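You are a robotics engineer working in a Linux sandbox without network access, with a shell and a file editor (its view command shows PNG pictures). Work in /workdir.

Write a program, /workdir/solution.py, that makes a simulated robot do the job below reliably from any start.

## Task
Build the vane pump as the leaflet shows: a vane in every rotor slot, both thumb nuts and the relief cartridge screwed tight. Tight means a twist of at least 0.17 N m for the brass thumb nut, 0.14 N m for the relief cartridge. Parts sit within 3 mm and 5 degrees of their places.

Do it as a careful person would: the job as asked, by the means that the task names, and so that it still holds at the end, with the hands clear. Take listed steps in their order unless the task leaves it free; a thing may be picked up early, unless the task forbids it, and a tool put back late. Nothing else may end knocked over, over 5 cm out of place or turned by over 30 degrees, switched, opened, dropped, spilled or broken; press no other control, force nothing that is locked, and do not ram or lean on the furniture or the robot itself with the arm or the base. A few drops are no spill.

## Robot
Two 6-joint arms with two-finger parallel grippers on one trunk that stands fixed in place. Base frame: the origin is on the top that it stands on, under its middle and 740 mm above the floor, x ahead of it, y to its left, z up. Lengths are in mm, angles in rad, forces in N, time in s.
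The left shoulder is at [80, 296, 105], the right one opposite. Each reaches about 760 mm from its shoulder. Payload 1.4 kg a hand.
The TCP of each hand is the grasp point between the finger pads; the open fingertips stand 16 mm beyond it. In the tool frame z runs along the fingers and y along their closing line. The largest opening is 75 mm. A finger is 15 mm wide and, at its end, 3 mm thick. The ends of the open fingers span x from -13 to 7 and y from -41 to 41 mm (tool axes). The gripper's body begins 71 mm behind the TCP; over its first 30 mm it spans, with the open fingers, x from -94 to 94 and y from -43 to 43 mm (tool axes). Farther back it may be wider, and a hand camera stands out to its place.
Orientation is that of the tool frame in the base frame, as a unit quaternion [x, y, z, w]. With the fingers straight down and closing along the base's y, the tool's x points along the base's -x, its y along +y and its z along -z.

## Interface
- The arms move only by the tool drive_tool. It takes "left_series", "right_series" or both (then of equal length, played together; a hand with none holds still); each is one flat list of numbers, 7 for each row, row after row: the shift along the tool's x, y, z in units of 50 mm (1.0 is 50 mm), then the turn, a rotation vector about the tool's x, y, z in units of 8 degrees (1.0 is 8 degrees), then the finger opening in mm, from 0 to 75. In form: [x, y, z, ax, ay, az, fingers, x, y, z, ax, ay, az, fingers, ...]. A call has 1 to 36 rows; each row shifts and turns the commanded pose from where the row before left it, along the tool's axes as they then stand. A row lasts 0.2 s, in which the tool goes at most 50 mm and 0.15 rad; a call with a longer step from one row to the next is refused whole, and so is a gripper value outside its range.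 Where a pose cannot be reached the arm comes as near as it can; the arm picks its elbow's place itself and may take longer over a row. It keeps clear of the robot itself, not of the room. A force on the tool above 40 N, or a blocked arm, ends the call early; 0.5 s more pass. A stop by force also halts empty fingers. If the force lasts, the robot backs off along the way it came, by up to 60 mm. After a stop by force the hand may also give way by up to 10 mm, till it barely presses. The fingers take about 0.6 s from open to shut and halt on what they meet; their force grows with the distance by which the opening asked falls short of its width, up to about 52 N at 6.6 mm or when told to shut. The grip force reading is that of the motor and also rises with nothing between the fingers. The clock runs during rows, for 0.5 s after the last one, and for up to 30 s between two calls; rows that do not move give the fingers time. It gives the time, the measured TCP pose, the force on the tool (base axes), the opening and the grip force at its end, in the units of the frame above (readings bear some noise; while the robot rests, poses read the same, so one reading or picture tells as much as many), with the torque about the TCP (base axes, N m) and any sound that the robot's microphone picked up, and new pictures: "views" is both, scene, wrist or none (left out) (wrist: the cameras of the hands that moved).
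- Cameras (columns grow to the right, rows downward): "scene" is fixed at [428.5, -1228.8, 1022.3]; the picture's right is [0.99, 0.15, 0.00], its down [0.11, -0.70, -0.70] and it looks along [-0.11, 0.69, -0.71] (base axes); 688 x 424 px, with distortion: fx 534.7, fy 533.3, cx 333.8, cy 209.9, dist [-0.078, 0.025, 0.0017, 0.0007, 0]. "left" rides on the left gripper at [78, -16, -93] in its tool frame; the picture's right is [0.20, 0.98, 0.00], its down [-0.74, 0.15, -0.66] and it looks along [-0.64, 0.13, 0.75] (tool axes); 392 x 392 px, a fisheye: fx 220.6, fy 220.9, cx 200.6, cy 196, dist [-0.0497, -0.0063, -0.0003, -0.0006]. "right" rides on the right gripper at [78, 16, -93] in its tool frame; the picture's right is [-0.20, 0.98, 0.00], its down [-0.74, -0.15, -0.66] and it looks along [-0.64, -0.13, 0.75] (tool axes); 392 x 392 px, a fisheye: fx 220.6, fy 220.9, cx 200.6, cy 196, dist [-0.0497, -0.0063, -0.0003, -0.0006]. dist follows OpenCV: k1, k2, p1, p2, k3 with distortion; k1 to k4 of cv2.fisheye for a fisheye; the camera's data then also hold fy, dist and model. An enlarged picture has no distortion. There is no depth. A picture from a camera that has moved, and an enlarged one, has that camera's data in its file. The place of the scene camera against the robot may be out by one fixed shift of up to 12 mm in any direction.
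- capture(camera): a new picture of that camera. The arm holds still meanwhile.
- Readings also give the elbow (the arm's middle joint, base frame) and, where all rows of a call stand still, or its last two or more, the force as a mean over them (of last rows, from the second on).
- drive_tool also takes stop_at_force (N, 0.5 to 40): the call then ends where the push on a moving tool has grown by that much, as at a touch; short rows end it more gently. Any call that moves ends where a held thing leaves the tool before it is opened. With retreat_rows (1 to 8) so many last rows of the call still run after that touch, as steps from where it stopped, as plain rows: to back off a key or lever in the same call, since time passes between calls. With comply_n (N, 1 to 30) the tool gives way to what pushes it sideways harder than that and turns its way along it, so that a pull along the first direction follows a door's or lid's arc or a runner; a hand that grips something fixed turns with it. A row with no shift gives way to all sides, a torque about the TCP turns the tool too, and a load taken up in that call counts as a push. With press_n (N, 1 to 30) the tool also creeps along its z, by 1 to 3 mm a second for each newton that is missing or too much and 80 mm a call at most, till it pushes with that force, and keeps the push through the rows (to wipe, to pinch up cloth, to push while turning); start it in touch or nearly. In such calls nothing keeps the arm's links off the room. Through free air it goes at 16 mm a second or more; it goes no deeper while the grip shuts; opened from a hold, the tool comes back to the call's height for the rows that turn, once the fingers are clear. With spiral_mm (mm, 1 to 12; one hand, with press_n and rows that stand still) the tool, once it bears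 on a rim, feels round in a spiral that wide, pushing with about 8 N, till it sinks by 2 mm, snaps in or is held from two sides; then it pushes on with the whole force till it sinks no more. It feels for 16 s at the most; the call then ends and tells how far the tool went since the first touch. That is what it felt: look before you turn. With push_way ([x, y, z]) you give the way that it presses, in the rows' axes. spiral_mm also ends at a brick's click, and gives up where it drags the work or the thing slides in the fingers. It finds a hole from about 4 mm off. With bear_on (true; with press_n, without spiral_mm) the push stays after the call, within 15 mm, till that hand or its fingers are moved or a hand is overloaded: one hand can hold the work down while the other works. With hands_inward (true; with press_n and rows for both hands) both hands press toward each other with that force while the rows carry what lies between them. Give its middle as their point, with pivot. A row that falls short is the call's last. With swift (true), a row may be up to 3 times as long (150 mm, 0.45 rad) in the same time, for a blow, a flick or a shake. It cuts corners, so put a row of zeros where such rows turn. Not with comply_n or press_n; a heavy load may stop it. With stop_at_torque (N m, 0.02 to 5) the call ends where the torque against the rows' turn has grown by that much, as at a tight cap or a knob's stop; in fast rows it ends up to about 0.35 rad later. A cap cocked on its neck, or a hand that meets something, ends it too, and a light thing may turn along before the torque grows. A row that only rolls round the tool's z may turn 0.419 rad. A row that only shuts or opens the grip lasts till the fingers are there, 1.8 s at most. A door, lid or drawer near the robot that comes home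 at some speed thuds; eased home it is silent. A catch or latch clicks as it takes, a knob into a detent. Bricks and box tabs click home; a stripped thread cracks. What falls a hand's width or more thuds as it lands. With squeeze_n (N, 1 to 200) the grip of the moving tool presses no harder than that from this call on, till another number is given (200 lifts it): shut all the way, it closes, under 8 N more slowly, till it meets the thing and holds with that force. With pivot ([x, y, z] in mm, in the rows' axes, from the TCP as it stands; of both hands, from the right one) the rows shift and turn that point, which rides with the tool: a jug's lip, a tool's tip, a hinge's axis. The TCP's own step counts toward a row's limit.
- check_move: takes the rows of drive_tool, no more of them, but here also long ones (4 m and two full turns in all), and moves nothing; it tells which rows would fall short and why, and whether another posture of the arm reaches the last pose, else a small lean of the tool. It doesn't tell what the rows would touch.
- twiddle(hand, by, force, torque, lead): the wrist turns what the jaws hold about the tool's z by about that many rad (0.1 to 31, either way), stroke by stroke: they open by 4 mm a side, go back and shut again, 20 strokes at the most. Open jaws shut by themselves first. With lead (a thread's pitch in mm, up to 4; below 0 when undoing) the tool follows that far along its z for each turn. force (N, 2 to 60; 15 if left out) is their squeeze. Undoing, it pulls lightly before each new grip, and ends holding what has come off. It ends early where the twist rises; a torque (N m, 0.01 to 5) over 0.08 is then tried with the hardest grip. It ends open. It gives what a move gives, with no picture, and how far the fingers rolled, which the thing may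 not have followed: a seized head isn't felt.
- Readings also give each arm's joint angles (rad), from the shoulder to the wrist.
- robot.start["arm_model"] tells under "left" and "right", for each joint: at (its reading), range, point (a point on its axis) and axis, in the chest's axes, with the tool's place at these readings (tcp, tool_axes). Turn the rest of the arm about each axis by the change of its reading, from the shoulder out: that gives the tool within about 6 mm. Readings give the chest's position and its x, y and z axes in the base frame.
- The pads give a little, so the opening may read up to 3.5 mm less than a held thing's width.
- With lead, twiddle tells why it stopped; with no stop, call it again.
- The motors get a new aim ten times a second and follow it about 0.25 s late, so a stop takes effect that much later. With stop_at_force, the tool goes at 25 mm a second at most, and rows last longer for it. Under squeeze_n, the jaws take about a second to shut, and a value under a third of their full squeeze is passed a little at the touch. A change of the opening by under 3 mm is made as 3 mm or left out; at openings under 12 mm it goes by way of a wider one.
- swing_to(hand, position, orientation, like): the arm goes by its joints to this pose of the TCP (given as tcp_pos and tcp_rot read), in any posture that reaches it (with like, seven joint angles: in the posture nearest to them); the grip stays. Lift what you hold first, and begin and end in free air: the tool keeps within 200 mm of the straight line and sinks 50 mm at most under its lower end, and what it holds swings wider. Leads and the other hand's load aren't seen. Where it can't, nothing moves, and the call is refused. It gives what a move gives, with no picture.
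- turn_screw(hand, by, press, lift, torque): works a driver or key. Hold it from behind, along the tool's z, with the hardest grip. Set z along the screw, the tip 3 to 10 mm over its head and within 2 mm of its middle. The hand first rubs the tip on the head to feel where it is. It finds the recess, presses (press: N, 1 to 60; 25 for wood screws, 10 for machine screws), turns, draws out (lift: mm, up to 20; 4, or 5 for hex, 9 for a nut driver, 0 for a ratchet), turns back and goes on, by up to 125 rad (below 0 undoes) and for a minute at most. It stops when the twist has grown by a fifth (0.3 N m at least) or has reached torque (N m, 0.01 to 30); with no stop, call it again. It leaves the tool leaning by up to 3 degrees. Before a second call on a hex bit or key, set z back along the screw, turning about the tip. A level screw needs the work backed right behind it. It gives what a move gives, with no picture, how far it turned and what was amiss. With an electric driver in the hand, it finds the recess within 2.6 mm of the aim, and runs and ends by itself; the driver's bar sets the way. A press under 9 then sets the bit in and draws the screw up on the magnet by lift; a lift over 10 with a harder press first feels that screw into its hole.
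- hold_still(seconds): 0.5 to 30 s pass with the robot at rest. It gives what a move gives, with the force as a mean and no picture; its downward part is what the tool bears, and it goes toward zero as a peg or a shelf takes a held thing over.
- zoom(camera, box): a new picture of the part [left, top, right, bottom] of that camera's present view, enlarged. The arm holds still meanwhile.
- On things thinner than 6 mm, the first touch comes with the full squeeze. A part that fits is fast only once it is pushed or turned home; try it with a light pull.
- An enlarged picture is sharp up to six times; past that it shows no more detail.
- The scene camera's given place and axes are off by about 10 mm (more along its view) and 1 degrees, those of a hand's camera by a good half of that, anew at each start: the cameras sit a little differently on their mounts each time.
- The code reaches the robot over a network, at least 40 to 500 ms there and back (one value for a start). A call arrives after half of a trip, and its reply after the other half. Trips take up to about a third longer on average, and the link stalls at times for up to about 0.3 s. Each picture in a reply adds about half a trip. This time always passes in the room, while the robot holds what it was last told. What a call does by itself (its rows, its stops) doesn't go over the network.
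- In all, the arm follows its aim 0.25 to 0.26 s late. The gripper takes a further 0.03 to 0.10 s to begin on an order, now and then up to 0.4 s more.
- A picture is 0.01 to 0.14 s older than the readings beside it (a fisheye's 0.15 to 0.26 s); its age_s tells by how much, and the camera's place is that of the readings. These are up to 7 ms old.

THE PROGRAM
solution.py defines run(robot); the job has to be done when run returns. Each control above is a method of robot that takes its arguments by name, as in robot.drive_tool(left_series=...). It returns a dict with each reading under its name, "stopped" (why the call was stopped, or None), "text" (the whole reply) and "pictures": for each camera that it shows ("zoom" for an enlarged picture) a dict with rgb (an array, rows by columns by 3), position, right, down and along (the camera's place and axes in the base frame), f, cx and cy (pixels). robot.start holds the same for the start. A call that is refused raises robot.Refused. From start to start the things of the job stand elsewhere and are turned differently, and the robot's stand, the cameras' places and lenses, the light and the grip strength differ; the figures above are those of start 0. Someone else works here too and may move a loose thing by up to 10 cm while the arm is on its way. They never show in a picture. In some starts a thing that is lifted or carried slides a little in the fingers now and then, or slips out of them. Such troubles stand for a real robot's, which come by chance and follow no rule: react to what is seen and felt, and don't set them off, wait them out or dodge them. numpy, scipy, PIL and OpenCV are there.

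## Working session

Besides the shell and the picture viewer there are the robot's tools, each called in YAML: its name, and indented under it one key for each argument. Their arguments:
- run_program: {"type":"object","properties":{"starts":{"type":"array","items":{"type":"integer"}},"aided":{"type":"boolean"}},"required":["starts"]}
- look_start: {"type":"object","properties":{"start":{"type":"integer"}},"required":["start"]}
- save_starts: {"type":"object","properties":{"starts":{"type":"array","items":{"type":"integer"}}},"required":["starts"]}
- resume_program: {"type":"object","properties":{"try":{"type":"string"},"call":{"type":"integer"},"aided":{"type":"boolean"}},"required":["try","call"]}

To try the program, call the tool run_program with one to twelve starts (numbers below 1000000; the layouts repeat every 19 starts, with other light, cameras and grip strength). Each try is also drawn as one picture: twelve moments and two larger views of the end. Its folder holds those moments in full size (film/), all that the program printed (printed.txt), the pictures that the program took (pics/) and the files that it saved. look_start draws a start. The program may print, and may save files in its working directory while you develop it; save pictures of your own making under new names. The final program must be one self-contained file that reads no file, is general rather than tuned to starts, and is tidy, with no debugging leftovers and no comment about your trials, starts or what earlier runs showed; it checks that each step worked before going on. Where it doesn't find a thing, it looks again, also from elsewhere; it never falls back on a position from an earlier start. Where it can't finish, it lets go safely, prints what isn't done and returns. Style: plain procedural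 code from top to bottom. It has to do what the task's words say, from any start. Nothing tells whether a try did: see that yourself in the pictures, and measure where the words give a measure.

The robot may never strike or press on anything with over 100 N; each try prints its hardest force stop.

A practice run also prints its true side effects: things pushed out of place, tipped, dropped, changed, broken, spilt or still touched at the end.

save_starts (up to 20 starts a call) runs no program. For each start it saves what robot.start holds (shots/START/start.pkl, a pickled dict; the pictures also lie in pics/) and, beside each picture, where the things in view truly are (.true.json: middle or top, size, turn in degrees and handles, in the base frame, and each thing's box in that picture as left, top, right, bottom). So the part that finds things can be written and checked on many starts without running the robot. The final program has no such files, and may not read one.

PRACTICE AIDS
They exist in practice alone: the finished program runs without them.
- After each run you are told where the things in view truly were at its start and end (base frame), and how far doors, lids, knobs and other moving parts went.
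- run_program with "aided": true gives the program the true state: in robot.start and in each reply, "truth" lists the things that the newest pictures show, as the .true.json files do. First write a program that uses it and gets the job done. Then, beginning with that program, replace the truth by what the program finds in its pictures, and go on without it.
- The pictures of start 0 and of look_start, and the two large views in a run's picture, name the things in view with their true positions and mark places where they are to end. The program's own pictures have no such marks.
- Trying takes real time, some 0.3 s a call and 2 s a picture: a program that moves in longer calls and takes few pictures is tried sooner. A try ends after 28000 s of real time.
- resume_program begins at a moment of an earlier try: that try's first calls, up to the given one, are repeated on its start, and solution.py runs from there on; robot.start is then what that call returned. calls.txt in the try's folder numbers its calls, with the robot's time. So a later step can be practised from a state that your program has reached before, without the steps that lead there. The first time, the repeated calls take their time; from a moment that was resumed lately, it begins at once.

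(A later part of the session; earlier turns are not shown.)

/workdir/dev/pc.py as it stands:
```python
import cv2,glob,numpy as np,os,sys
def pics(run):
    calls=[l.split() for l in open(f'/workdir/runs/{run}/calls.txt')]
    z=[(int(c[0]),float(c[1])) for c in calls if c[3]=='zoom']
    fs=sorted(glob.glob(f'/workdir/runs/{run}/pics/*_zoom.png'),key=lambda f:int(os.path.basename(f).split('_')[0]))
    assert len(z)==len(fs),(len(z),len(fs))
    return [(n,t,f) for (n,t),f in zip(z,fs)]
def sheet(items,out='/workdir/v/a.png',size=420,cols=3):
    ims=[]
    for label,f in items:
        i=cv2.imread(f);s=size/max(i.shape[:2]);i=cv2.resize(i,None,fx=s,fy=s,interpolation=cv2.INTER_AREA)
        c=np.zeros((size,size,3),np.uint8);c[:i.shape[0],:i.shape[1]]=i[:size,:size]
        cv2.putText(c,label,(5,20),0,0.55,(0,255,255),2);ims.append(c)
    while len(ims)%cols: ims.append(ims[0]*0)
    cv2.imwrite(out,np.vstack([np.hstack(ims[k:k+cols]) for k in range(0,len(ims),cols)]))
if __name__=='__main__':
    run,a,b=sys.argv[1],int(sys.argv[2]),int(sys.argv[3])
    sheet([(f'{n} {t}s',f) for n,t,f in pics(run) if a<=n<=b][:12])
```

run_program:
  starts: [202,208,210,213,214,216,218,219,222,224,226,228]

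```text
start 202: the program ran to its end; ended at 1600 s after 1201 calls; force stops 0; side effects: none; picture: runs/051_start202/film.png
truly, at the start (base frame, mm): bronze port plate middle [473.0, -94.0, 4.0], turned 100.0 degrees; cam ring middle [169.0, -121.0, 12.0], turned 60.0 degrees; slotted rotor middle [376.0, -18.0, 12.0], turned 77.0 degrees; pump vane middle [400.0, -399.0, 16.0], turned 64.0 degrees; pump vane middle [436.0, -416.0, 16.0], turned 64.0 degrees; pump vane middle [472.0, -434.0, 16.0], turned 64.0 degrees; pump vane middle [508.0, -451.0, 16.0], turned 64.0 degrees; pump vane middle [417.0, -363.0, 16.0], turned 64.0 degrees; pump vane middle [453.0, -380.0, 16.0], turned 64.0 degrees; pump vane middle [489.0, -398.0, 16.0], turned 64.0 degrees; pump vane middle [525.0, -415.0, 16.0], turned 64.0 degrees; clear pump cover middle [245.0, 63.0, 6.0], turned 16.0 degrees; brass thumb nut middle [259.0, -232.0, 7.0], turned 67.0 degrees; brass thumb nut middle [669.0, -220.0, 7.0], turned -84.0 degrees; relief cartridge middle [540.0, -342.0, 13.0], turned 35.0 degrees; vane holder middle [462.0, -407.0, 6.0], turned -26.0 degrees
truly, at the end (base frame, mm): bronze port plate middle [322.0, -117.0, 48.0], turned 135.0 degrees; cam ring middle [322.0, -117.0, 64.0], turned -45.0 degrees; slotted rotor middle [321.0, -117.0, 64.0], turned 45.0 degrees; pump vane middle [332.0, -107.0, 64.0], turned 45.0 degrees; pump vane middle [321.0, -134.0, 64.0], turned 88.0 degrees; pump vane middle [338.0, -117.0, 64.0], turned 0.0 degrees; pump vane middle [305.0, -117.0, 64.0], turned -1.0 degrees; pump vane middle [332.0, -127.0, 64.0], turned -45.0 degrees; pump vane middle [310.0, -128.0, 64.0], turned -135.0 degrees; clear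 pump cover middle [321.0, -117.0, 82.0], turned -45.0 degrees; brass thumb nut middle [293.0, -88.0, 95.0], turned -162.0 degrees; brass thumb nut middle [350.0, -145.0, 95.0], turned 46.0 degrees; relief cartridge middle [387.0, -182.0, 39.0], turned -101.0 degrees; vane holder middle [465.0, -408.0, 6.0], turned -26.0 degrees
The pump is built.

start 208: the program ran to its end; ended at 1674 s after 1302 calls; force stops 0; side effects: none; picture: runs/051_start208/film.png
truly, at the start (base frame, mm): bronze port plate middle [471.0, -158.0, 4.0], turned -82.0 degrees; cam ring middle [108.0, -44.0, 12.0], turned 63.0 degrees; slotted rotor middle [298.0, -45.0, 12.0], turned -13.0 degrees; clear pump cover middle [247.0, 171.0, 6.0], turned 15.0 degrees; brass thumb nut middle [416.0, -513.0, 7.0], turned 106.0 degrees; brass thumb nut middle [466.0, -290.0, 7.0], turned -153.0 degrees; relief cartridge middle [523.0, -327.0, 13.0], turned 119.0 degrees; leaflet middle [694.0, 227.0, 133.0], turned 135.0 degrees; leaflet middle [553.0, 24.0, 133.0], turned -44.0 degrees; vane holder middle [487.0, -428.0, 6.0], turned -47.0 degrees; fitting holder middle [682.0, 605.0, 10.0], turned 135.0 degrees
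truly, at the end (base frame, mm): bronze port plate middle [322.0, -188.0, 48.0], turned 135.0 degrees; cam ring middle [322.0, -188.0, 64.0], turned 135.0 degrees; slotted rotor middle [322.0, -188.0, 64.0], turned -45.0 degrees; pump vane middle [337.0, -188.0, 64.0], turned 0.0 degrees; pump vane middle [332.0, -177.0, 64.0], turned 45.0 degrees; pump vane middle [321.0, -173.0, 64.0], turned -91.0 degrees; pump vane middle [334.0, -201.0, 64.0], turned 134.0 degrees; pump vane middle [310.0, -199.0, 64.0], turned 45.0 degrees; pump vane middle [311.0, -177.0, 64.0], turned -46.0 degrees; pump vane middle [305.0, -188.0, 64.0], turned 1.0 degrees; pump vane middle [321.0, -203.0, 64.0], turned -90.0 degrees; clear pump cover middle [322.0, -187.0, 82.0], turned 135.0 degrees; brass thumb nut middle [350.0, -216.0, 95.0], turned -125.0 degrees; brass thumb nut middle [293.0, -159.0, 95.0], turned -49.0 degrees; relief cartridge middle [387.0, -252.0, 39.0], turned 114.0 degrees; vane holder middle [491.0, -431.0, 6.0], turned -47.0 degrees
Trouble: the right arm was stopped: stopped in row 4 (right hand): the held thing left the tool; the commanded pose is now the measured one.
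The pump is built.

start 210: the program ran to its end; ended at 2067 s after 1776 calls; force stops 0; side effects: none; picture: runs/051_start210/film.png
truly, at the start (base frame, mm): bronze port plate middle [317.0, 173.0, 4.0], turned -5.0 degrees; cam ring middle [424.0, 68.0, 12.0], turned -161.0 degrees; slotted rotor middle [189.0, -61.0, 12.0], turned 152.0 degrees; pump vane middle [211.0, -313.0, 16.0], turned -1.0 degrees; pump vane middle [211.0, -353.0, 16.0], turned -1.0 degrees; pump vane middle [210.0, -393.0, 16.0], turned -1.0 degrees; pump vane middle [210.0, -433.0, 16.0], turned -1.0 degrees; pump vane middle [251.0, -313.0, 16.0], turned -1.0 degrees; pump vane middle [251.0, -353.0, 16.0], turned -1.0 degrees; pump vane middle [250.0, -393.0, 16.0], turned -1.0 degrees; pump vane middle [250.0, -433.0, 16.0], turned -1.0 degrees; clear pump cover middle [345.0, 316.0, 6.0], turned -149.0 degrees; brass thumb nut middle [219.0, -157.0, 7.0], turned 33.0 degrees; brass thumb nut middle [380.0, -145.0, 7.0], turned 39.0 degrees; relief cartridge middle [397.0, -297.0, 13.0], turned 148.0 degrees; vane holder middle [230.0, -373.0, 6.0], turned -91.0 degrees
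truly, at the end (base frame, mm): bronze port plate middle [295.0, -60.0, 48.0], turned 90.0 degrees; cam ring middle [295.0, -60.0, 64.0], turned -90.0 degrees; slotted rotor middle [295.0, -60.0, 64.0], turned -91.0 degrees; clear pump cover middle [295.0, -60.0, 82.0], turned 90.0 degrees; brass thumb nut middle [295.0, -20.0, 95.0], turned -172.0 degrees; brass thumb nut middle [295.0, -100.0, 95.0], turned 138.0 degrees; relief cartridge middle [295.0, -152.0, 39.0], turned -144.0 degrees; vane holder middle [233.0, -374.0, 6.0], turned -91.0 degrees; cartridge holder middle [365.0, -425.0, 9.0], turned -90.0 degrees
Trouble: the right arm was stopped: stopped in row 4 (right hand): the held thing left the tool; the commanded pose is now the measured one.
Trouble: the right arm was stopped: stopped in row 5 (right hand): the held thing left the tool; the commanded pose is now the measured one.
Trouble: the right arm was stopped: stopped in row 9 (right hand): the held thing left the tool; the commanded pose is now the measured one.
The pump is built.

start 213: the program ran to its end; ended at 1653 s after 1143 calls; force stops 0; side effects: none; picture: runs/051_start213/film.png
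truly, at the start (base frame, mm): bronze port plate middle [251.0, 63.0, 4.0], turned 125.0 degrees; cam ring middle [473.0, -144.0, 12.0], turned -141.0 degrees; slotted rotor middle [197.0, -105.0, 12.0], turned -162.0 degrees; pump vane middle [359.0, -368.0, 16.0], turned 15.0 degrees; pump vane middle [369.0, -407.0, 16.0], turned 15.0 degrees; pump vane middle [379.0, -445.0, 16.0], turned 15.0 degrees; pump vane middle [389.0, -484.0, 16.0], turned 15.0 degrees; pump vane middle [398.0, -358.0, 16.0], turned 15.0 degrees; pump vane middle [408.0, -396.0, 16.0], turned 15.0 degrees; pump vane middle [418.0, -435.0, 16.0], turned 15.0 degrees; pump vane middle [428.0, -474.0, 16.0], turned 15.0 degrees; clear pump cover middle [162.0, 194.0, 6.0], turned 7.0 degrees; brass thumb nut middle [317.0, -28.0, 7.0], turned -150.0 degrees; brass thumb nut middle [504.0, -237.0, 7.0], turned -51.0 degrees; relief cartridge middle [532.0, -473.0, 13.0], turned 45.0 degrees; vane holder middle [394.0, -421.0, 6.0], turned -75.0 degrees
truly, at the end (base frame, mm): bronze port plate middle [321.0, -187.0, 48.0], turned -45.0 degrees; cam ring middle [322.0, -188.0, 64.0], turned 135.0 degrees; slotted rotor middle [321.0, -187.0, 64.0], turned -135.0 degrees; pump vane middle [333.0, -199.0, 64.0], turned -45.0 degrees; pump vane middle [321.0, -172.0, 64.0], turned 90.0 degrees; pump vane middle [332.0, -177.0, 64.0], turned 45.0 degrees; pump vane middle [321.0, -203.0, 64.0], turned 90.0 degrees; pump vane middle [336.0, -187.0, 64.0], turned 0.0 degrees; pump vane middle [306.0, -188.0, 64.0], turned 0.0 degrees; pump vane middle [311.0, -177.0, 64.0], turned -45.0 degrees; pump vane middle [310.0, -199.0, 64.0], turned 44.0 degrees; clear pump cover middle [321.0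, -187.0, 82.0], turned 135.0 degrees; brass thumb nut middle [293.0, -159.0, 95.0], turned -63.0 degrees; brass thumb nut middle [350.0, -216.0, 95.0], turned 75.0 degrees; relief cartridge middle [387.0, -252.0, 39.0], turned -165.0 degrees; vane holder middle [395.0, -422.0, 6.0], turned -75.0 degrees
The pump is built.

start 214: the program ran to its end; ended at 1133 s after 679 calls; force stops 0; side effects: none; picture: runs/051_start214/film.png
truly, at the start (base frame, mm): bronze port plate middle [394.0, -28.0, 4.0], turned 19.0 degrees; cam ring middle [247.0, -212.0, 12.0], turned 19.0 degrees; pump vane middle [311.0, -343.0, 16.0], turned 82.0 degrees; pump vane middle [350.0, -348.0, 16.0], turned 82.0 degrees; pump vane middle [390.0, -354.0, 16.0], turned 82.0 degrees; pump vane middle [429.0, -359.0, 16.0], turned 82.0 degrees; pump vane middle [316.0, -303.0, 16.0], turned 82.0 degrees; pump vane middle [356.0, -309.0, 16.0], turned 82.0 degrees; pump vane middle [395.0, -314.0, 16.0], turned 82.0 degrees; pump vane middle [435.0, -320.0, 16.0], turned 82.0 degrees; clear pump cover middle [134.0, 171.0, 6.0], turned 82.0 degrees; brass thumb nut middle [618.0, -465.0, 7.0], turned -4.0 degrees; brass thumb nut middle [619.0, -191.0, 7.0], turned 177.0 degrees; relief cartridge middle [479.0, -420.0, 13.0], turned 46.0 degrees; vane holder middle [373.0, -331.0, 6.0], turned -8.0 degrees; cartridge holder middle [629.0, -325.0, 9.0], turned -45.0 degrees
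truly, at the end (base frame, mm): bronze port plate middle [322.0, -117.0, 48.0], turned 135.0 degrees; cam ring middle [322.0, -117.0, 64.0], turned -45.0 degrees; slotted rotor middle [321.0, -117.0, 64.0], turned 45.0 degrees; pump vane middle [332.0, -128.0, 64.0], turned 135.0 degrees; pump vane middle [321.0, -131.0, 64.0], turned 90.0 degrees; clear pump cover middle [134.0, 171.0, 6.0], turned 82.0 degrees; brass thumb nut middle [618.0, -465.0, 7.0], turned -4.0 degrees; brass thumb nut middle [619.0, -191.0, 7.0], turned 177.0 degrees; relief cartridge middle [479.0, -420.0, 13.0], turned 46.0 degrees; vane holder middle [374.0, -332.0, 6.0], turned -8.0 degrees
Trouble: the cover is not where it was.
Trouble: the cover is not where it was.
Trouble: the cover is not where it was.
Trouble: the cover is not where it was.
Trouble: the cover is not where it was.
Trouble: the cover is not where it was.
Trouble: the cover is not where it was.
Not done: cover, first thumb nut, second thumb nut, relief cartridge.

start 216: the program ran to its end; ended at 2144 s after 1404 calls; force stops 0; side effects: none; picture: runs/051_start216/film.png
truly, at the start (base frame, mm): bronze port plate middle [172.0, -101.0, 4.0], turned -104.0 degrees; cam ring middle [238.0, 18.0, 12.0], turned 137.0 degrees; slotted rotor middle [471.0, -187.0, 12.0], turned -52.0 degrees; pump vane middle [384.0, -363.0, 16.0], turned 19.0 degrees; pump vane middle [397.0, -400.0, 16.0], turned 19.0 degrees; pump vane middle [410.0, -438.0, 16.0], turned 19.0 degrees; pump vane middle [423.0, -476.0, 16.0], turned 19.0 degrees; pump vane middle [421.0, -349.0, 16.0], turned 19.0 degrees; pump vane middle [435.0, -387.0, 16.0], turned 19.0 degrees; pump vane middle [448.0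, -425.0, 16.0], turned 19.0 degrees; pump vane middle [461.0, -463.0, 16.0], turned 19.0 degrees; clear pump cover middle [105.0, 134.0, 6.0], turned 30.0 degrees; brass thumb nut middle [544.0, -515.0, 7.0], turned 62.0 degrees; brass thumb nut middle [266.0, -329.0, 7.0], turned -168.0 degrees; relief cartridge middle [669.0, -485.0, 13.0], turned 26.0 degrees; vane holder middle [422.0, -413.0, 6.0], turned -71.0 degrees
truly, at the end (base frame, mm): bronze port plate middle [322.0, -188.0, 48.0], turned 135.0 degrees; cam ring middle [321.0, -187.0, 64.0], turned -45.0 degrees; slotted rotor middle [321.0, -188.0, 64.0], turned -45.0 degrees; pump vane middle [332.0, -177.0, 64.0], turned 45.0 degrees; pump vane middle [311.0, -177.0, 64.0], turned -45.0 degrees; pump vane middle [311.0, -198.0, 64.0], turned 46.0 degrees; pump vane middle [321.0, -173.0, 64.0], turned 90.0 degrees; pump vane middle [336.0, -188.0, 64.0], turned 0.0 degrees; pump vane middle [322.0, -203.0, 64.0], turned 89.0 degrees; pump vane middle [307.0, -188.0, 64.0], turned 0.0 degrees; pump vane middle [332.0, -199.0, 64.0], turned -45.0 degrees; clear pump cover middle [321.0, -188.0, 82.0], turned -45.0 degrees; brass thumb nut middle [350.0, -216.0, 95.0], turned 46.0 degrees; brass thumb nut middle [293.0, -159.0, 95.0], turned -45.0 degrees; relief cartridge middle [387.0, -252.0, 39.0], turned -104.0 degrees; vane holder middle [424.0, -413.0, 6.0], turned -70.0 degrees
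The pump is built.

start 218: the program ran to its end; ended at 1892 s after 1502 calls; force stops 0; side effects: none; picture: runs/051_start218/film.png
truly, at the start (base frame, mm): bronze port plate middle [282.0, 169.0, 4.0], turned 113.0 degrees; cam ring middle [432.0, -95.0, 12.0], turned 47.0 degrees; slotted rotor middle [126.0, -46.0, 12.0], turned -75.0 degrees; pump vane middle [178.0, -232.0, 16.0], turned 14.0 degrees; pump vane middle [188.0, -271.0, 16.0], turned 14.0 degrees; pump vane middle [197.0, -309.0, 16.0], turned 14.0 degrees; pump vane middle [207.0, -348.0, 16.0], turned 14.0 degrees; pump vane middle [217.0, -222.0, 16.0], turned 14.0 degrees; pump vane middle [226.0, -261.0, 16.0], turned 14.0 degrees; pump vane middle [236.0, -300.0, 16.0], turned 14.0 degrees; pump vane middle [245.0, -339.0, 16.0], turned 14.0 degrees; clear pump cover middle [237.0, 323.0, 6.0], turned 28.0 degrees; brass thumb nut middle [451.0, -455.0, 7.0], turned 3.0 degrees; relief cartridge middle [326.0, -256.0, 13.0], turned -27.0 degrees; cartridge holder middle [365.0, -425.0, 9.0], turned -90.0 degrees; vane holder middle [212.0, -285.0, 6.0], turned -76.0 degrees
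truly, at the end (base frame, mm): bronze port plate middle [295.0, -60.0, 48.0], turned 90.0 degrees; cam ring middle [295.0, -60.0, 64.0], turned 90.0 degrees; slotted rotor middle [295.0, -60.0, 64.0], turned -90.0 degrees; clear pump cover middle [295.0, -60.0, 82.0], turned -90.0 degrees; brass thumb nut middle [295.0, -20.0, 95.0], turned 172.0 degrees; brass thumb nut middle [295.0, -100.0, 95.0], turned 156.0 degrees; relief cartridge middle [295.0, -152.0, 39.0], turned -66.0 degrees; vane holder middle [212.0, -285.0, 6.0], turned -76.0 degrees; cartridge holder middle [365.0, -425.0, 9.0], turned -90.0 degrees
Trouble: the thumb nut is not where it was.
The pump is built.

start 219: the program ran to its end; ended at 1993 s after 1109 calls; force stops 0; side effects: none; picture: runs/051_start219/film.png
truly, at the start (base frame, mm): bronze port plate middle [75.0, -147.0, 4.0], turned -45.0 degrees; cam ring middle [391.0, 36.0, 12.0], turned 84.0 degrees; slotted rotor middle [215.0, -37.0, 12.0], turned -40.0 degrees; pump vane middle [171.0, -388.0, 16.0], turned 1.0 degrees; pump vane middle [172.0, -428.0, 16.0], turned 1.0 degrees; pump vane middle [173.0, -468.0, 16.0], turned 1.0 degrees; pump vane middle [174.0, -508.0, 16.0], turned 1.0 degrees; pump vane middle [211.0, -387.0, 16.0], turned 1.0 degrees; pump vane middle [212.0, -427.0, 16.0], turned 1.0 degrees; pump vane middle [213.0, -467.0, 16.0], turned 1.0 degrees; pump vane middle [214.0, -507.0, 16.0], turned 1.0 degrees; clear pump cover middle [464.0, 144.0, 6.0], turned -6.0 degrees; brass thumb nut middle [400.0, -154.0, 7.0], turned -50.0 degrees; brass thumb nut middle [400.0, -308.0, 7.0], turned 10.0 degrees; relief cartridge middle [468.0, -449.0, 13.0], turned 56.0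 degrees; vane holder middle [193.0, -447.0, 6.0], turned -89.0 degrees
truly, at the end (base frame, mm): bronze port plate middle [295.0, -160.0, 48.0], turned -90.0 degrees; cam ring middle [295.0, -160.0, 64.0], turned 90.0 degrees; slotted rotor middle [295.0, -160.0, 64.0], turned -90.0 degrees; pump vane middle [294.0, -175.0, 64.0], turned 90.0 degrees; pump vane middle [280.0, -160.0, 64.0], turned 1.0 degrees; pump vane middle [309.0, -160.0, 64.0], turned 1.0 degrees; pump vane middle [284.0, -149.0, 64.0], turned -45.0 degrees; pump vane middle [305.0, -171.0, 64.0], turned -44.0 degrees; pump vane middle [283.0, -171.0, 64.0], turned 45.0 degrees; pump vane middle [305.0, -150.0, 64.0], turned 45.0 degrees; pump vane middle [295.0, -145.0, 64.0], turned 90.0 degrees; clear pump cover middle [295.0, -160.0, 82.0], turned 90.0 degrees; brass thumb nut middle [295.0, -200.0, 95.0], turned 9.0 degrees; brass thumb nut middle [295.0, -120.0, 95.0], turned -150.0 degrees; relief cartridge middle [295.0, -252.0, 39.0], turned -90.0 degrees; vane holder middle [194.0, -448.0, 6.0], turned -89.0 degrees
The pump is built.

start 222: the program ran to its end; ended at 2320 s after 1260 calls; force stops 0; side effects: none; picture: runs/051_start222/film.png
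truly, at the start (base frame, mm): bronze port plate middle [178.0, -224.0, 4.0], turned -5.0 degrees; cam ring middle [388.0, 17.0, 12.0], turned -168.0 degrees; slotted rotor middle [202.0, 239.0, 12.0], turned -132.0 degrees; pump vane middle [418.0, -290.0, 16.0], turned 22.0 degrees; pump vane middle [433.0, -327.0, 16.0], turned 22.0 degrees; pump vane middle [448.0, -364.0, 16.0], turned 22.0 degrees; pump vane middle [463.0, -402.0, 16.0], turned 22.0 degrees; pump vane middle [456.0, -275.0, 16.0], turned 22.0 degrees; pump vane middle [470.0, -312.0, 16.0], turned 22.0 degrees; pump vane middle [485.0, -350.0, 16.0], turned 22.0 degrees; pump vane middle [500.0, -387.0, 16.0], turned 22.0 degrees; clear pump cover middle [180.0, -39.0, 6.0], turned -145.0 degrees; brass thumb nut middle [591.0, -229.0, 7.0], turned -65.0 degrees; brass thumb nut middle [532.0, -437.0, 7.0], turned 130.0 degrees; relief cartridge middle [687.0, -417.0, 13.0], turned 166.0 degrees; vane holder middle [459.0, -338.0, 6.0], turned -68.0 degrees
truly, at the end (base frame, mm): bronze port plate middle [322.0, -116.0, 48.0], turned -45.0 degrees; cam ring middle [321.0, -117.0, 64.0], turned -45.0 degrees; slotted rotor middle [321.0, -117.0, 64.0], turned 135.0 degrees; pump vane middle [332.0, -128.0, 64.0], turned -46.0 degrees; pump vane middle [321.0, -131.0, 64.0], turned 90.0 degrees; clear pump cover middle [321.0, -117.0, 82.0], turned 135.0 degrees; brass thumb nut middle [350.0, -145.0, 95.0], turned 128.0 degrees; brass thumb nut middle [293.0, -88.0, 95.0], turned 169.0 degrees; relief cartridge middle [387.0, -182.0, 39.0], turned -156.0 degrees; vane holder middle [460.0, -339.0, 6.0], turned -68.0 degrees
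The pump is built.

start 224: the program ran to its end; ended at 1736 s after 1484 calls; force stops 0; side effects: none; picture: runs/051_start224/film.png
truly, at the start (base frame, mm): bronze port plate middle [444.0, -88.0, 4.0], turned -123.0 degrees; cam ring middle [125.0, -76.0, 12.0], turned 103.0 degrees; slotted rotor middle [331.0, 46.0, 12.0], turned -118.0 degrees; pump vane middle [454.0, -337.0, 16.0], turned 55.0 degrees; pump vane middle [487.0, -360.0, 16.0], turned 55.0 degrees; pump vane middle [519.0, -383.0, 16.0], turned 55.0 degrees; pump vane middle [552.0, -406.0, 16.0], turned 55.0 degrees; pump vane middle [477.0, -305.0, 16.0], turned 55.0 degrees; pump vane middle [510.0, -327.0, 16.0], turned 55.0 degrees; pump vane middle [542.0, -350.0, 16.0], turned 55.0 degrees; pump vane middle [575.0, -373.0, 16.0], turned 55.0 degrees; clear pump cover middle [197.0, 231.0, 6.0], turned -151.0 degrees; brass thumb nut middle [405.0, -384.0, 7.0], turned 118.0 degrees; brass thumb nut middle [659.0, -389.0, 7.0], turned -109.0 degrees; relief cartridge middle [441.0, -239.0, 13.0], turned -129.0 degrees; vane holder middle [514.0, -355.0, 6.0], turned -35.0 degrees
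truly, at the end (base frame, mm): bronze port plate middle [321.0, -117.0, 48.0], turned 135.0 degrees; cam ring middle [321.0, -117.0, 64.0], turned 135.0 degrees; slotted rotor middle [321.0, -117.0, 64.0], turned -136.0 degrees; pump vane middle [321.0, -131.0, 64.0], turned 90.0 degrees; pump vane middle [332.0, -106.0, 64.0], turned 45.0 degrees; pump vane middle [336.0, -117.0, 64.0], turned -1.0 degrees; pump vane middle [307.0, -117.0, 64.0], turned -180.0 degrees; pump vane middle [331.0, -127.0, 64.0], turned 134.0 degrees; clear pump cover middle [321.0, -117.0, 82.0], turned -45.0 degrees; brass thumb nut middle [293.0, -88.0, 95.0], turned -101.0 degrees; brass thumb nut middle [350.0, -145.0, 95.0], turned 46.0 degrees; relief cartridge middle [387.0, -182.0, 39.0], turned 175.0 degrees; vane holder middle [516.0, -356.0, 6.0], turned -35.0 degrees; cartridge holder middle [629.0, -325.0, 9.0], turned -45.0 degrees
The pump is built.

start 226: the program ran to its end; ended at 1661 s after 1133 calls; force stops 0; side effects: none; picture: runs/051_start226/film.png
truly, at the start (base frame, mm): bronze port plate middle [183.0, -57.0, 4.0], turned -71.0 degrees; cam ring middle [72.0, 104.0, 12.0], turned -58.0 degrees; slotted rotor middle [209.0, 57.0, 12.0], turned 159.0 degrees; pump vane middle [266.0, -361.0, 16.0], turned 37.0 degrees; pump vane middle [290.0, -393.0, 16.0], turned 37.0 degrees; pump vane middle [314.0, -425.0, 16.0], turned 37.0 degrees; pump vane middle [338.0, -457.0, 16.0], turned 37.0 degrees; pump vane middle [298.0, -337.0, 16.0], turned 37.0 degrees; pump vane middle [322.0, -369.0, 16.0], turned 37.0 degrees; pump vane middle [346.0, -401.0, 16.0], turned 37.0 degrees; pump vane middle [370.0, -433.0, 16.0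], turned 37.0 degrees; clear pump cover middle [381.0, -65.0, 6.0], turned 149.0 degrees; brass thumb nut middle [498.0, -277.0, 7.0], turned 12.0 degrees; brass thumb nut middle [589.0, -304.0, 7.0], turned 47.0 degrees; relief cartridge middle [235.0, -215.0, 13.0], turned -7.0 degrees; vane holder middle [318.0, -397.0, 6.0], turned -53.0 degrees
truly, at the end (base frame, mm): bronze port plate middle [322.0, -188.0, 48.0], turned 135.0 degrees; cam ring middle [322.0, -188.0, 64.0], turned 135.0 degrees; slotted rotor middle [322.0, -188.0, 64.0], turned 135.0 degrees; pump vane middle [310.0, -199.0, 64.0], turned 44.0 degrees; pump vane middle [321.0, -203.0, 64.0], turned 90.0 degrees; pump vane middle [333.0, -199.0, 64.0], turned -45.0 degrees; pump vane middle [310.0, -177.0, 64.0], turned -45.0 degrees; pump vane middle [307.0, -188.0, 64.0], turned 0.0 degrees; pump vane middle [337.0, -188.0, 64.0], turned 0.0 degrees; pump vane middle [333.0, -177.0, 64.0], turned 45.0 degrees; pump vane middle [321.0, -173.0, 64.0], turned 90.0 degrees; clear pump cover middle [321.0, -188.0, 82.0], turned 135.0 degrees; brass thumb nut middle [293.0, -159.0, 95.0], turned 131.0 degrees; brass thumb nut middle [350.0, -216.0, 95.0], turned -86.0 degrees; relief cartridge middle [387.0, -252.0, 39.0], turned -95.0 degrees; vane holder middle [320.0, -399.0, 6.0], turned -54.0 degrees
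Trouble: the port plate is not where it was.
The pump is built.

start 228: the program ran to its end; ended at 623 s after 622 calls; force stops 0; side effects: none; picture: runs/051_start228/film.png
truly, at the start (base frame, mm): bronze port plate middle [174.0, -200.0, 4.0], turned 32.0 degrees; cam ring middle [303.0, -33.0, 12.0], turned -36.0 degrees; slotted rotor middle [215.0, 68.0, 12.0], turned 0.0 degrees; pump vane middle [450.0, -363.0, 16.0], turned 39.0 degrees; pump vane middle [475.0, -394.0, 16.0], turned 39.0 degrees; pump vane middle [501.0, -425.0, 16.0], turned 39.0 degrees; pump vane middle [526.0, -456.0, 16.0], turned 39.0 degrees; pump vane middle [506.0, -368.0, 16.0], turned 39.0 degrees; pump vane middle [557.0, -430.0, 16.0], turned 39.0 degrees; clear pump cover middle [147.0, 201.0, 6.0], turned -100.0 degrees; brass thumb nut middle [519.0, -596.0, 7.0], turned 36.0 degrees; brass thumb nut middle [356.0, -396.0, 7.0], turned -148.0 degrees; relief cartridge middle [539.0, -308.0, 13.0], turned 73.0 degrees; leaflet middle [694.0, 227.0, 133.0], turned 135.0 degrees; leaflet middle [555.0, -74.0, 133.0], turned -45.0 degrees; vane holder middle [503.0, -397.0, 6.0], turned -51.0 degrees
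truly, at the end (base frame, mm): bronze port plate middle [234.0, -190.0, 10.0], turned -98.0 degrees; cam ring middle [303.0, -33.0, 12.0], turned -36.0 degrees; slotted rotor middle [215.0, 68.0, 12.0], turned 0.0 degrees; pump vane middle [450.0, -363.0, 16.0], turned 39.0 degrees; pump vane middle [475.0, -394.0, 16.0], turned 39.0 degrees; pump vane middle [501.0, -425.0, 16.0], turned 39.0 degrees; pump vane middle [526.0, -456.0, 16.0], turned 39.0 degrees; pump vane middle [481.0, -338.0, 16.0], turned 39.0 degrees; pump vane middle [506.0, -368.0, 16.0], turned 39.0 degrees; pump vane middle [557.0, -430.0, 16.0], turned 39.0 degrees; clear pump cover middle [147.0, 201.0, 6.0], turned -100.0 degrees; brass thumb nut middle [519.0, -596.0, 7.0], turned 36.0 degrees; brass thumb nut middle [356.0, -396.0, 7.0], turned -148.0 degrees; relief cartridge middle [539.0, -308.0, 13.0], turned 73.0 degrees; vane holder middle [503.0, -397.0, 6.0], turned -51.0 degrees
Trouble: the right arm was stopped: stopped in row 15 (right hand): the held thing left the tool; the commanded pose is now the measured one.
Trouble: no arm can fetch the port plate.
Trouble: a place is beyond the reach of the left arm.
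Trouble: a place is beyond the reach of the left arm.
Trouble: a place is beyond the reach of the left arm.
Trouble: a place is beyond the reach of the left arm.
Trouble: a place is beyond the reach of the left arm.
Not done: port plate, rotor, cam ring, vane 1, vane 2, vane 3, vane 4, vane 5, vane 6, vane 7, vane 8, cover, first thumb nut, second thumb nut, relief cartridge.
```

```bash
cd /workdir; cat dev/chk2.py | head -40; tail -5 runs/051_start214/calls.txt; python dev/pc.py 051_start214 560 679; cp v/a.png v/b214.png
```

```text
exec(open('/workdir/dev/dv.py').read())
import json,re
from pc import pics
SH=joined(RING.shape,ROTOR.shape)
def check(run,x,y,yaw,lo=0,hi=9999):
    P=pose((x,y,52),(0,0,yaw*DEG));ims=[]
    s=''.join(l.split()[3][0] for l in open(f'/workdir/runs/{run}/calls.txt'))
    ends={m.end()-1 for m in re.finditer(r'd{4,}zz',s)}
    for n,t,f in pics(run):
        if n not in ends or not lo<=n<=hi: continue
        c=json.load(open(f[:-3]+'json'));C=cam0(c)
        d=moved(inv(C),np.array([x,y,76.]))
        if d[2]<0 or norm(d)>260 or c['f']/norm(d)<2.2: continue
        v=make_view(dict(c,rgb=cv2.imread(f)[...,::-1].copy()),C)
        st=[U for _,U in search(v,SH,P,25,np.arange(-3,4)*0.03,0.5,(),2)]
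        fd=best_fit([(v,SH,())],st,(5,5,10,.06,.06,.06),(7,5,3,2,1.3,.9,.7))
        if fd.score<0.3: continue
        fr=fit([(v,ROTOR.shape,[placed(fd.T,RING.shape)])],fd.T,(1,1,.2,.003,.003,.05),(2,1.3,.9,.7))
        ps=[vane_pose(v,fr.T@S) for S in IN_SLOT]
        r=[np.nan if p is None else norm((inv(fr.T)@p)[:2,3]) for p in ps]
        print(run,n,'%.2f'%fd.score,(inv(fd.T)@fr.T)[:2,3],np.array(r).round(1),flush=True)
        im=np.ascontiguousarray(rect(v,fr.T,30,24,0.15));cv2.circle(im,(200,200),int(23.5/.15),(0,255,0),1)
        cv2.putText(im,run[9:]+' %d'%n,(5,20),0,0.6,(255,255,0),2);ims.append(im[...,::-1])
    return ims
ims=sum([check(a.split(',')[0],*map(float,a.split(',')[1:])) for a in sys.argv[1:]],[])[-12:]
while len(ims)%4: ims.append(ims[0]*0)
cv2.imwrite('v/a.png',cv2.resize(np.vstack([np.hstack(ims[k:k+4]) for k in range(0,len(ims),4)]),None,fx=.8,fy=.8,interpolation=cv2.INTER_AREA))
675 1122.0 s hold_still
676 1122.9 s swing_to
677 1124.1 s hold_still
678 1126.1 s drive_tool
679 1133.1 s drive_tool
```

View /workdir/v/b214.png

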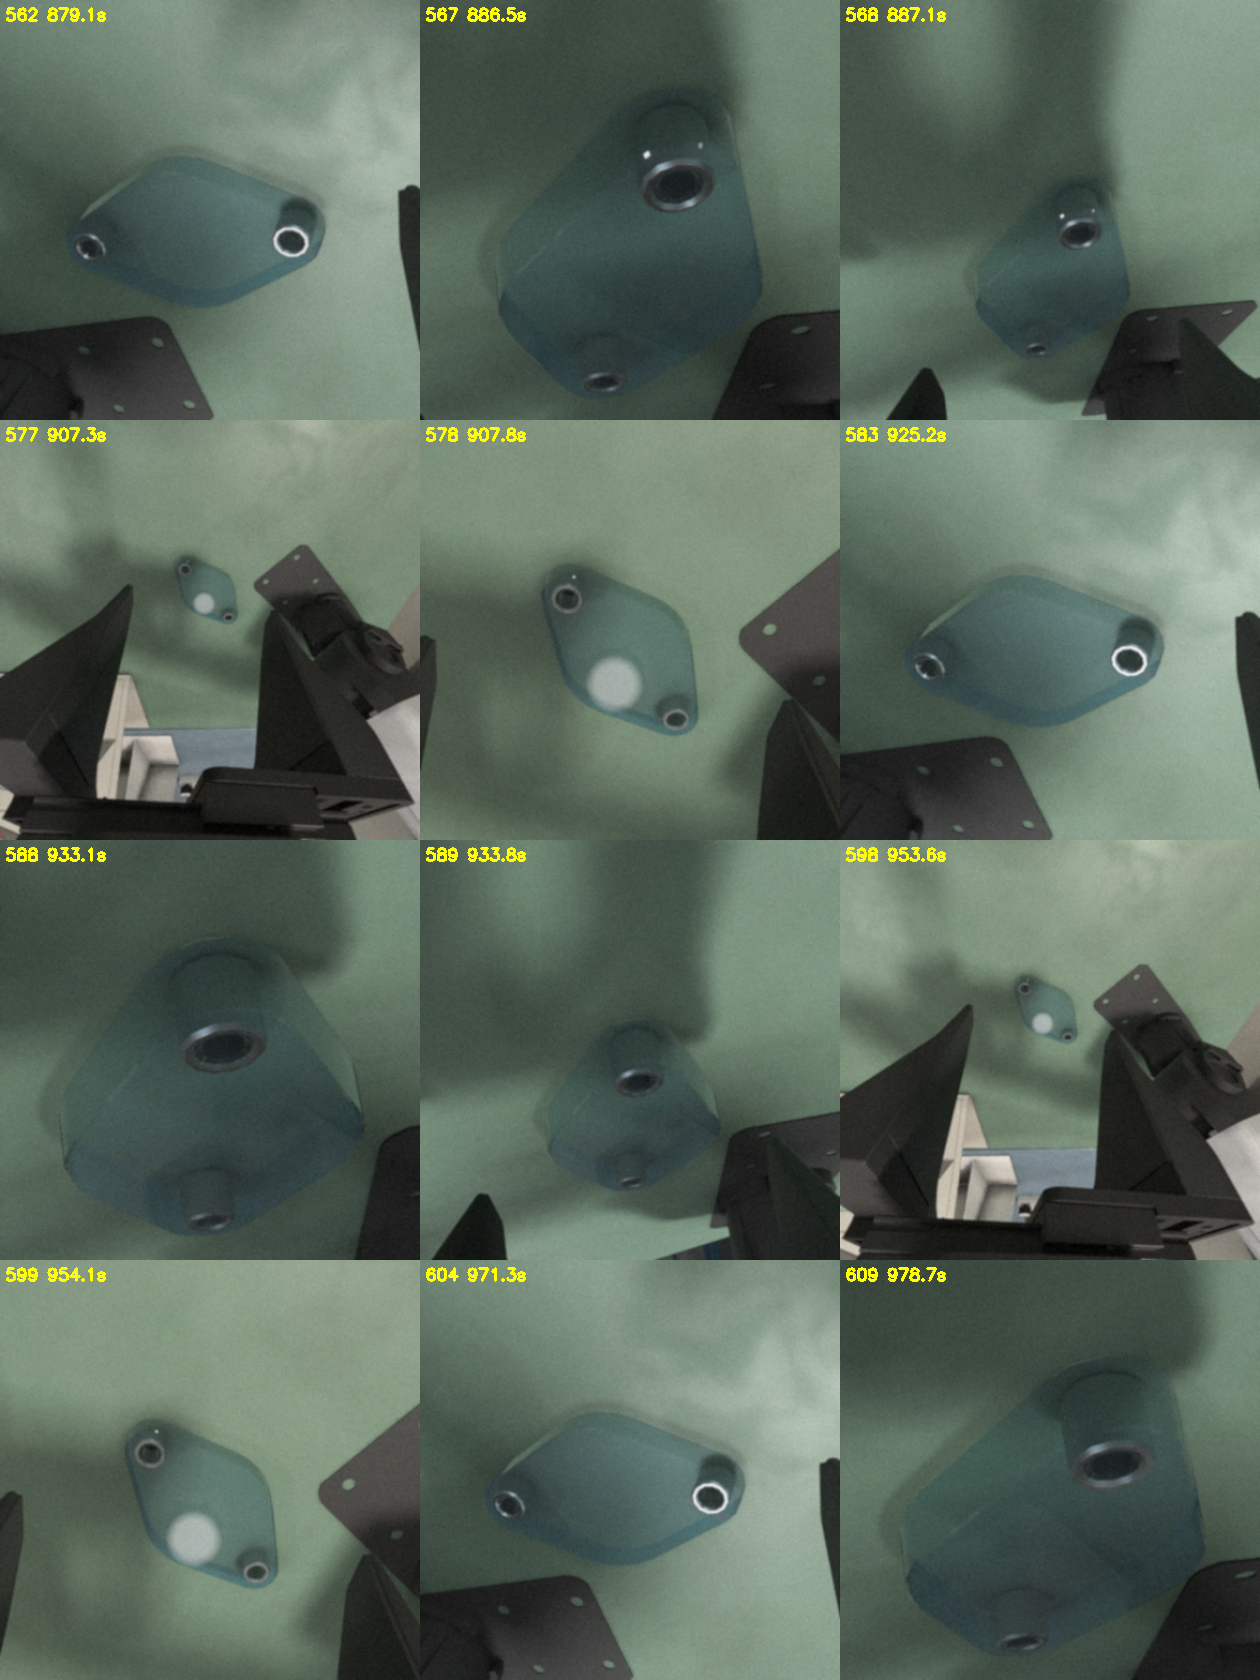

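View /workdir/runs/051_start228/film.png

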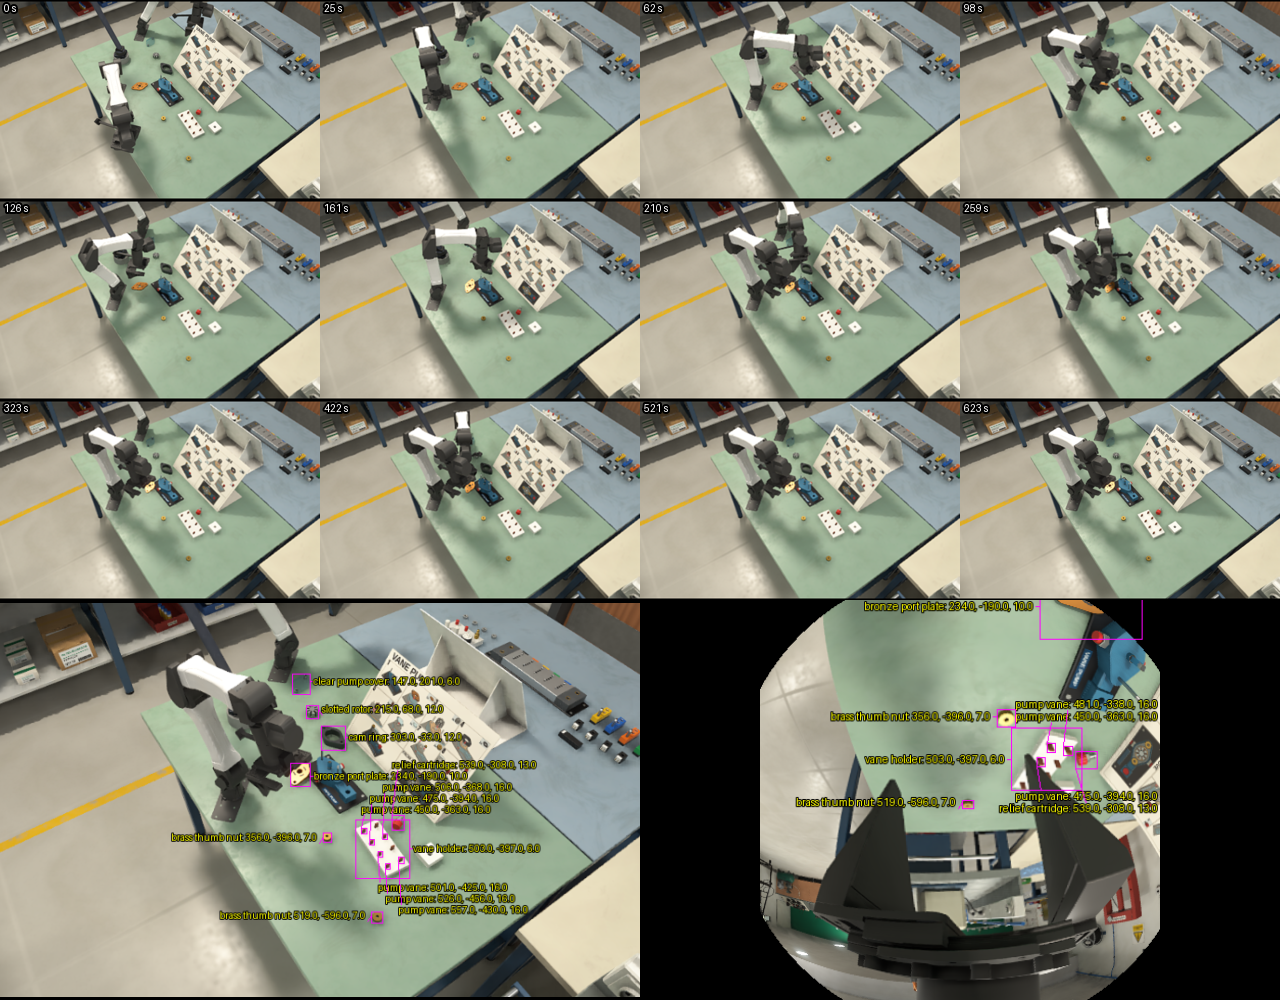

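```bash
cd /workdir; export OMP_NUM_THREADS=1 OPENBLAS_NUM_THREADS=1; for a in 202,321.5,-117,-45 208,322,-188,135 210,295,-60,-90 218,295,-60,90 222,321.5,-117,-45 224,321.5,-117,135; do (timeout 75 python dev/chk2.py 051_start$a > /tmp/c_${a%%,*}.txt 2>&1 &) ; done; sleep 5; for i in $(seq 72); do pgrep -f dev/chk2.py >/dev/null || break; sleep 1; done; tail -n 5 /tmp/c_2*.txt; cmp solution.py dev/final_051.py && echo same
```

```text
==> /tmp/c_202.txt <==
051_start202 367 0.35 [-0.42 -0.42] [ nan 16.  14.5  nan  nan 15.9 16.1 16.8]
051_start202 390 0.40 [-0.17 -0.07] [22.1 17.6 14.5 15.3  nan  nan  nan  nan]
051_start202 401 0.42 [-0.61 -0.4 ] [ nan 16.1 14.6 14.9  nan 15.8 16.  16.8]
051_start202 432 0.40 [-0.61 -0.28] [14.7 15.9 14.6 15.2  nan 15.9 15.9 16.6]
051_start202 461 0.35 [-0.22 -0.35] [14.8 15.9 14.8 15.2 14.6 15.9 16.  15.7]

==> /tmp/c_208.txt <==
051_start208 439 0.42 [-0.01  0.15] [15.3  nan 16.2  nan 14.8 15.5 15.1 14.9]
051_start208 463 0.32 [-0.    0.06] [15.4  7.2 16.4  nan  nan  nan 14.9 18.9]
051_start208 473 0.40 [0.49 0.47] [15.3 16.3 16.3  nan 15.1 15.6 15.  14.8]
051_start208 496 0.37 [0.17 0.55] [16.8 21.2 16.4 12.2 15.7 16.   nan 15.1]
051_start208 508 0.39 [0.21 0.28] [ nan 16.6 16.4 15.4 18.1  nan 12.7 14.6]

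==> /tmp/c_210.txt <==
051_start210 670 0.33 [ 0.09 -0.7 ] [15.5  nan 14.3 15.1 15.3  nan 16.1 15. ]
051_start210 704 0.38 [-0.1  -0.29] [15.6  nan 14.4 14.1 15.1 17.2 15.8 15. ]
051_start210 721 0.48 [-0.01 -0.15] [15.9  nan 14.5 14.2 14.9 14.5 16.1 15.4]
051_start210 748 0.36 [-0.12 -0.16] [16.  14.1 16.   nan  nan  nan 17.8 21.5]
051_start210 758 0.33 [-0.12 -0.24] [16.  15.5 14.7  nan 14.9 14.5 16.4 15.1]

==> /tmp/c_218.txt <==
051_start218 577 0.42 [-0. -0.] [14.5 15.4  nan 14.8  nan  nan 14.4 14.9]
051_start218 612 0.35 [0.14 0.25] [14.6  nan  nan 14.9  nan 14.8 14.5 13. ]
051_start218 646 0.51 [-0.    0.16] [14.8 15.6 16.4 14.7  nan 14.5 14.5 15.2]
051_start218 743 0.33 [0.25 0.08] [ nan 16.1 21.2 15.  13.6 12.7 16.5  nan]
051_start218 757 0.35 [0.05 0.33] [13.2 15.2 16.2 14.9 15.7 14.7 14.6 15.2]

==> /tmp/c_222.txt <==
051_start222 500 0.45 [-0.14 -0.14] [15.6 16.9 15.4 15.3 15.1  nan 12.5 14.5]
051_start222 532 0.45 [-0.23 -0.3 ] [14.9 15.7 17.  15.1 15.2 14.9 14.6 14.6]
051_start222 556 0.36 [-0.17 -0.1 ] [nan nan nan nan nan nan nan nan]
051_start222 562 0.34 [-0.07 -0.04] [nan nan nan nan nan nan nan nan]
051_start222 1126 0.31 [ 0. -0.] [nan nan nan nan nan nan nan nan]

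==> /tmp/c_224.txt <==
051_start224 455 0.44 [ 0.07 -0.02] [18.4 14.6  nan  nan  nan 21.2 20.6 14.5]
051_start224 462 0.60 [-0.02  0.02] [14.6 14.7 15.  14.7  nan 14.7 14.5 14.5]
051_start224 497 0.48 [ 0.1  -0.02] [14.8 14.8 15.1 14.5 14.3 14.5 14.6 14.6]
051_start224 762 0.33 [ 0.06 -0.13] [nan nan nan nan nan nan nan nan]
051_start224 802 0.33 [ 0.14 -0.09] [nan nan nan nan nan nan nan nan]
same
```

```bash
cd /workdir; grep -n "VANE_X *[,=]" solution.py | head -3; python -c "import solution as S; print(S.VANE_X)"; cmp solution.py dev/final_051.py && echo "same as tested"; grep -n "open(\|pickle\|truth\|note(" solution.py | head; grep -c "left the tool" runs/051_start*/printed.txt | grep -v ":0"
```

```text
233:VANE_X, STUD_X, PORT_X = 15., 40., 92.1
15.0
same as tested
runs/051_start208/printed.txt:1
runs/051_start210/printed.txt:3
runs/051_start228/printed.txt:1
```

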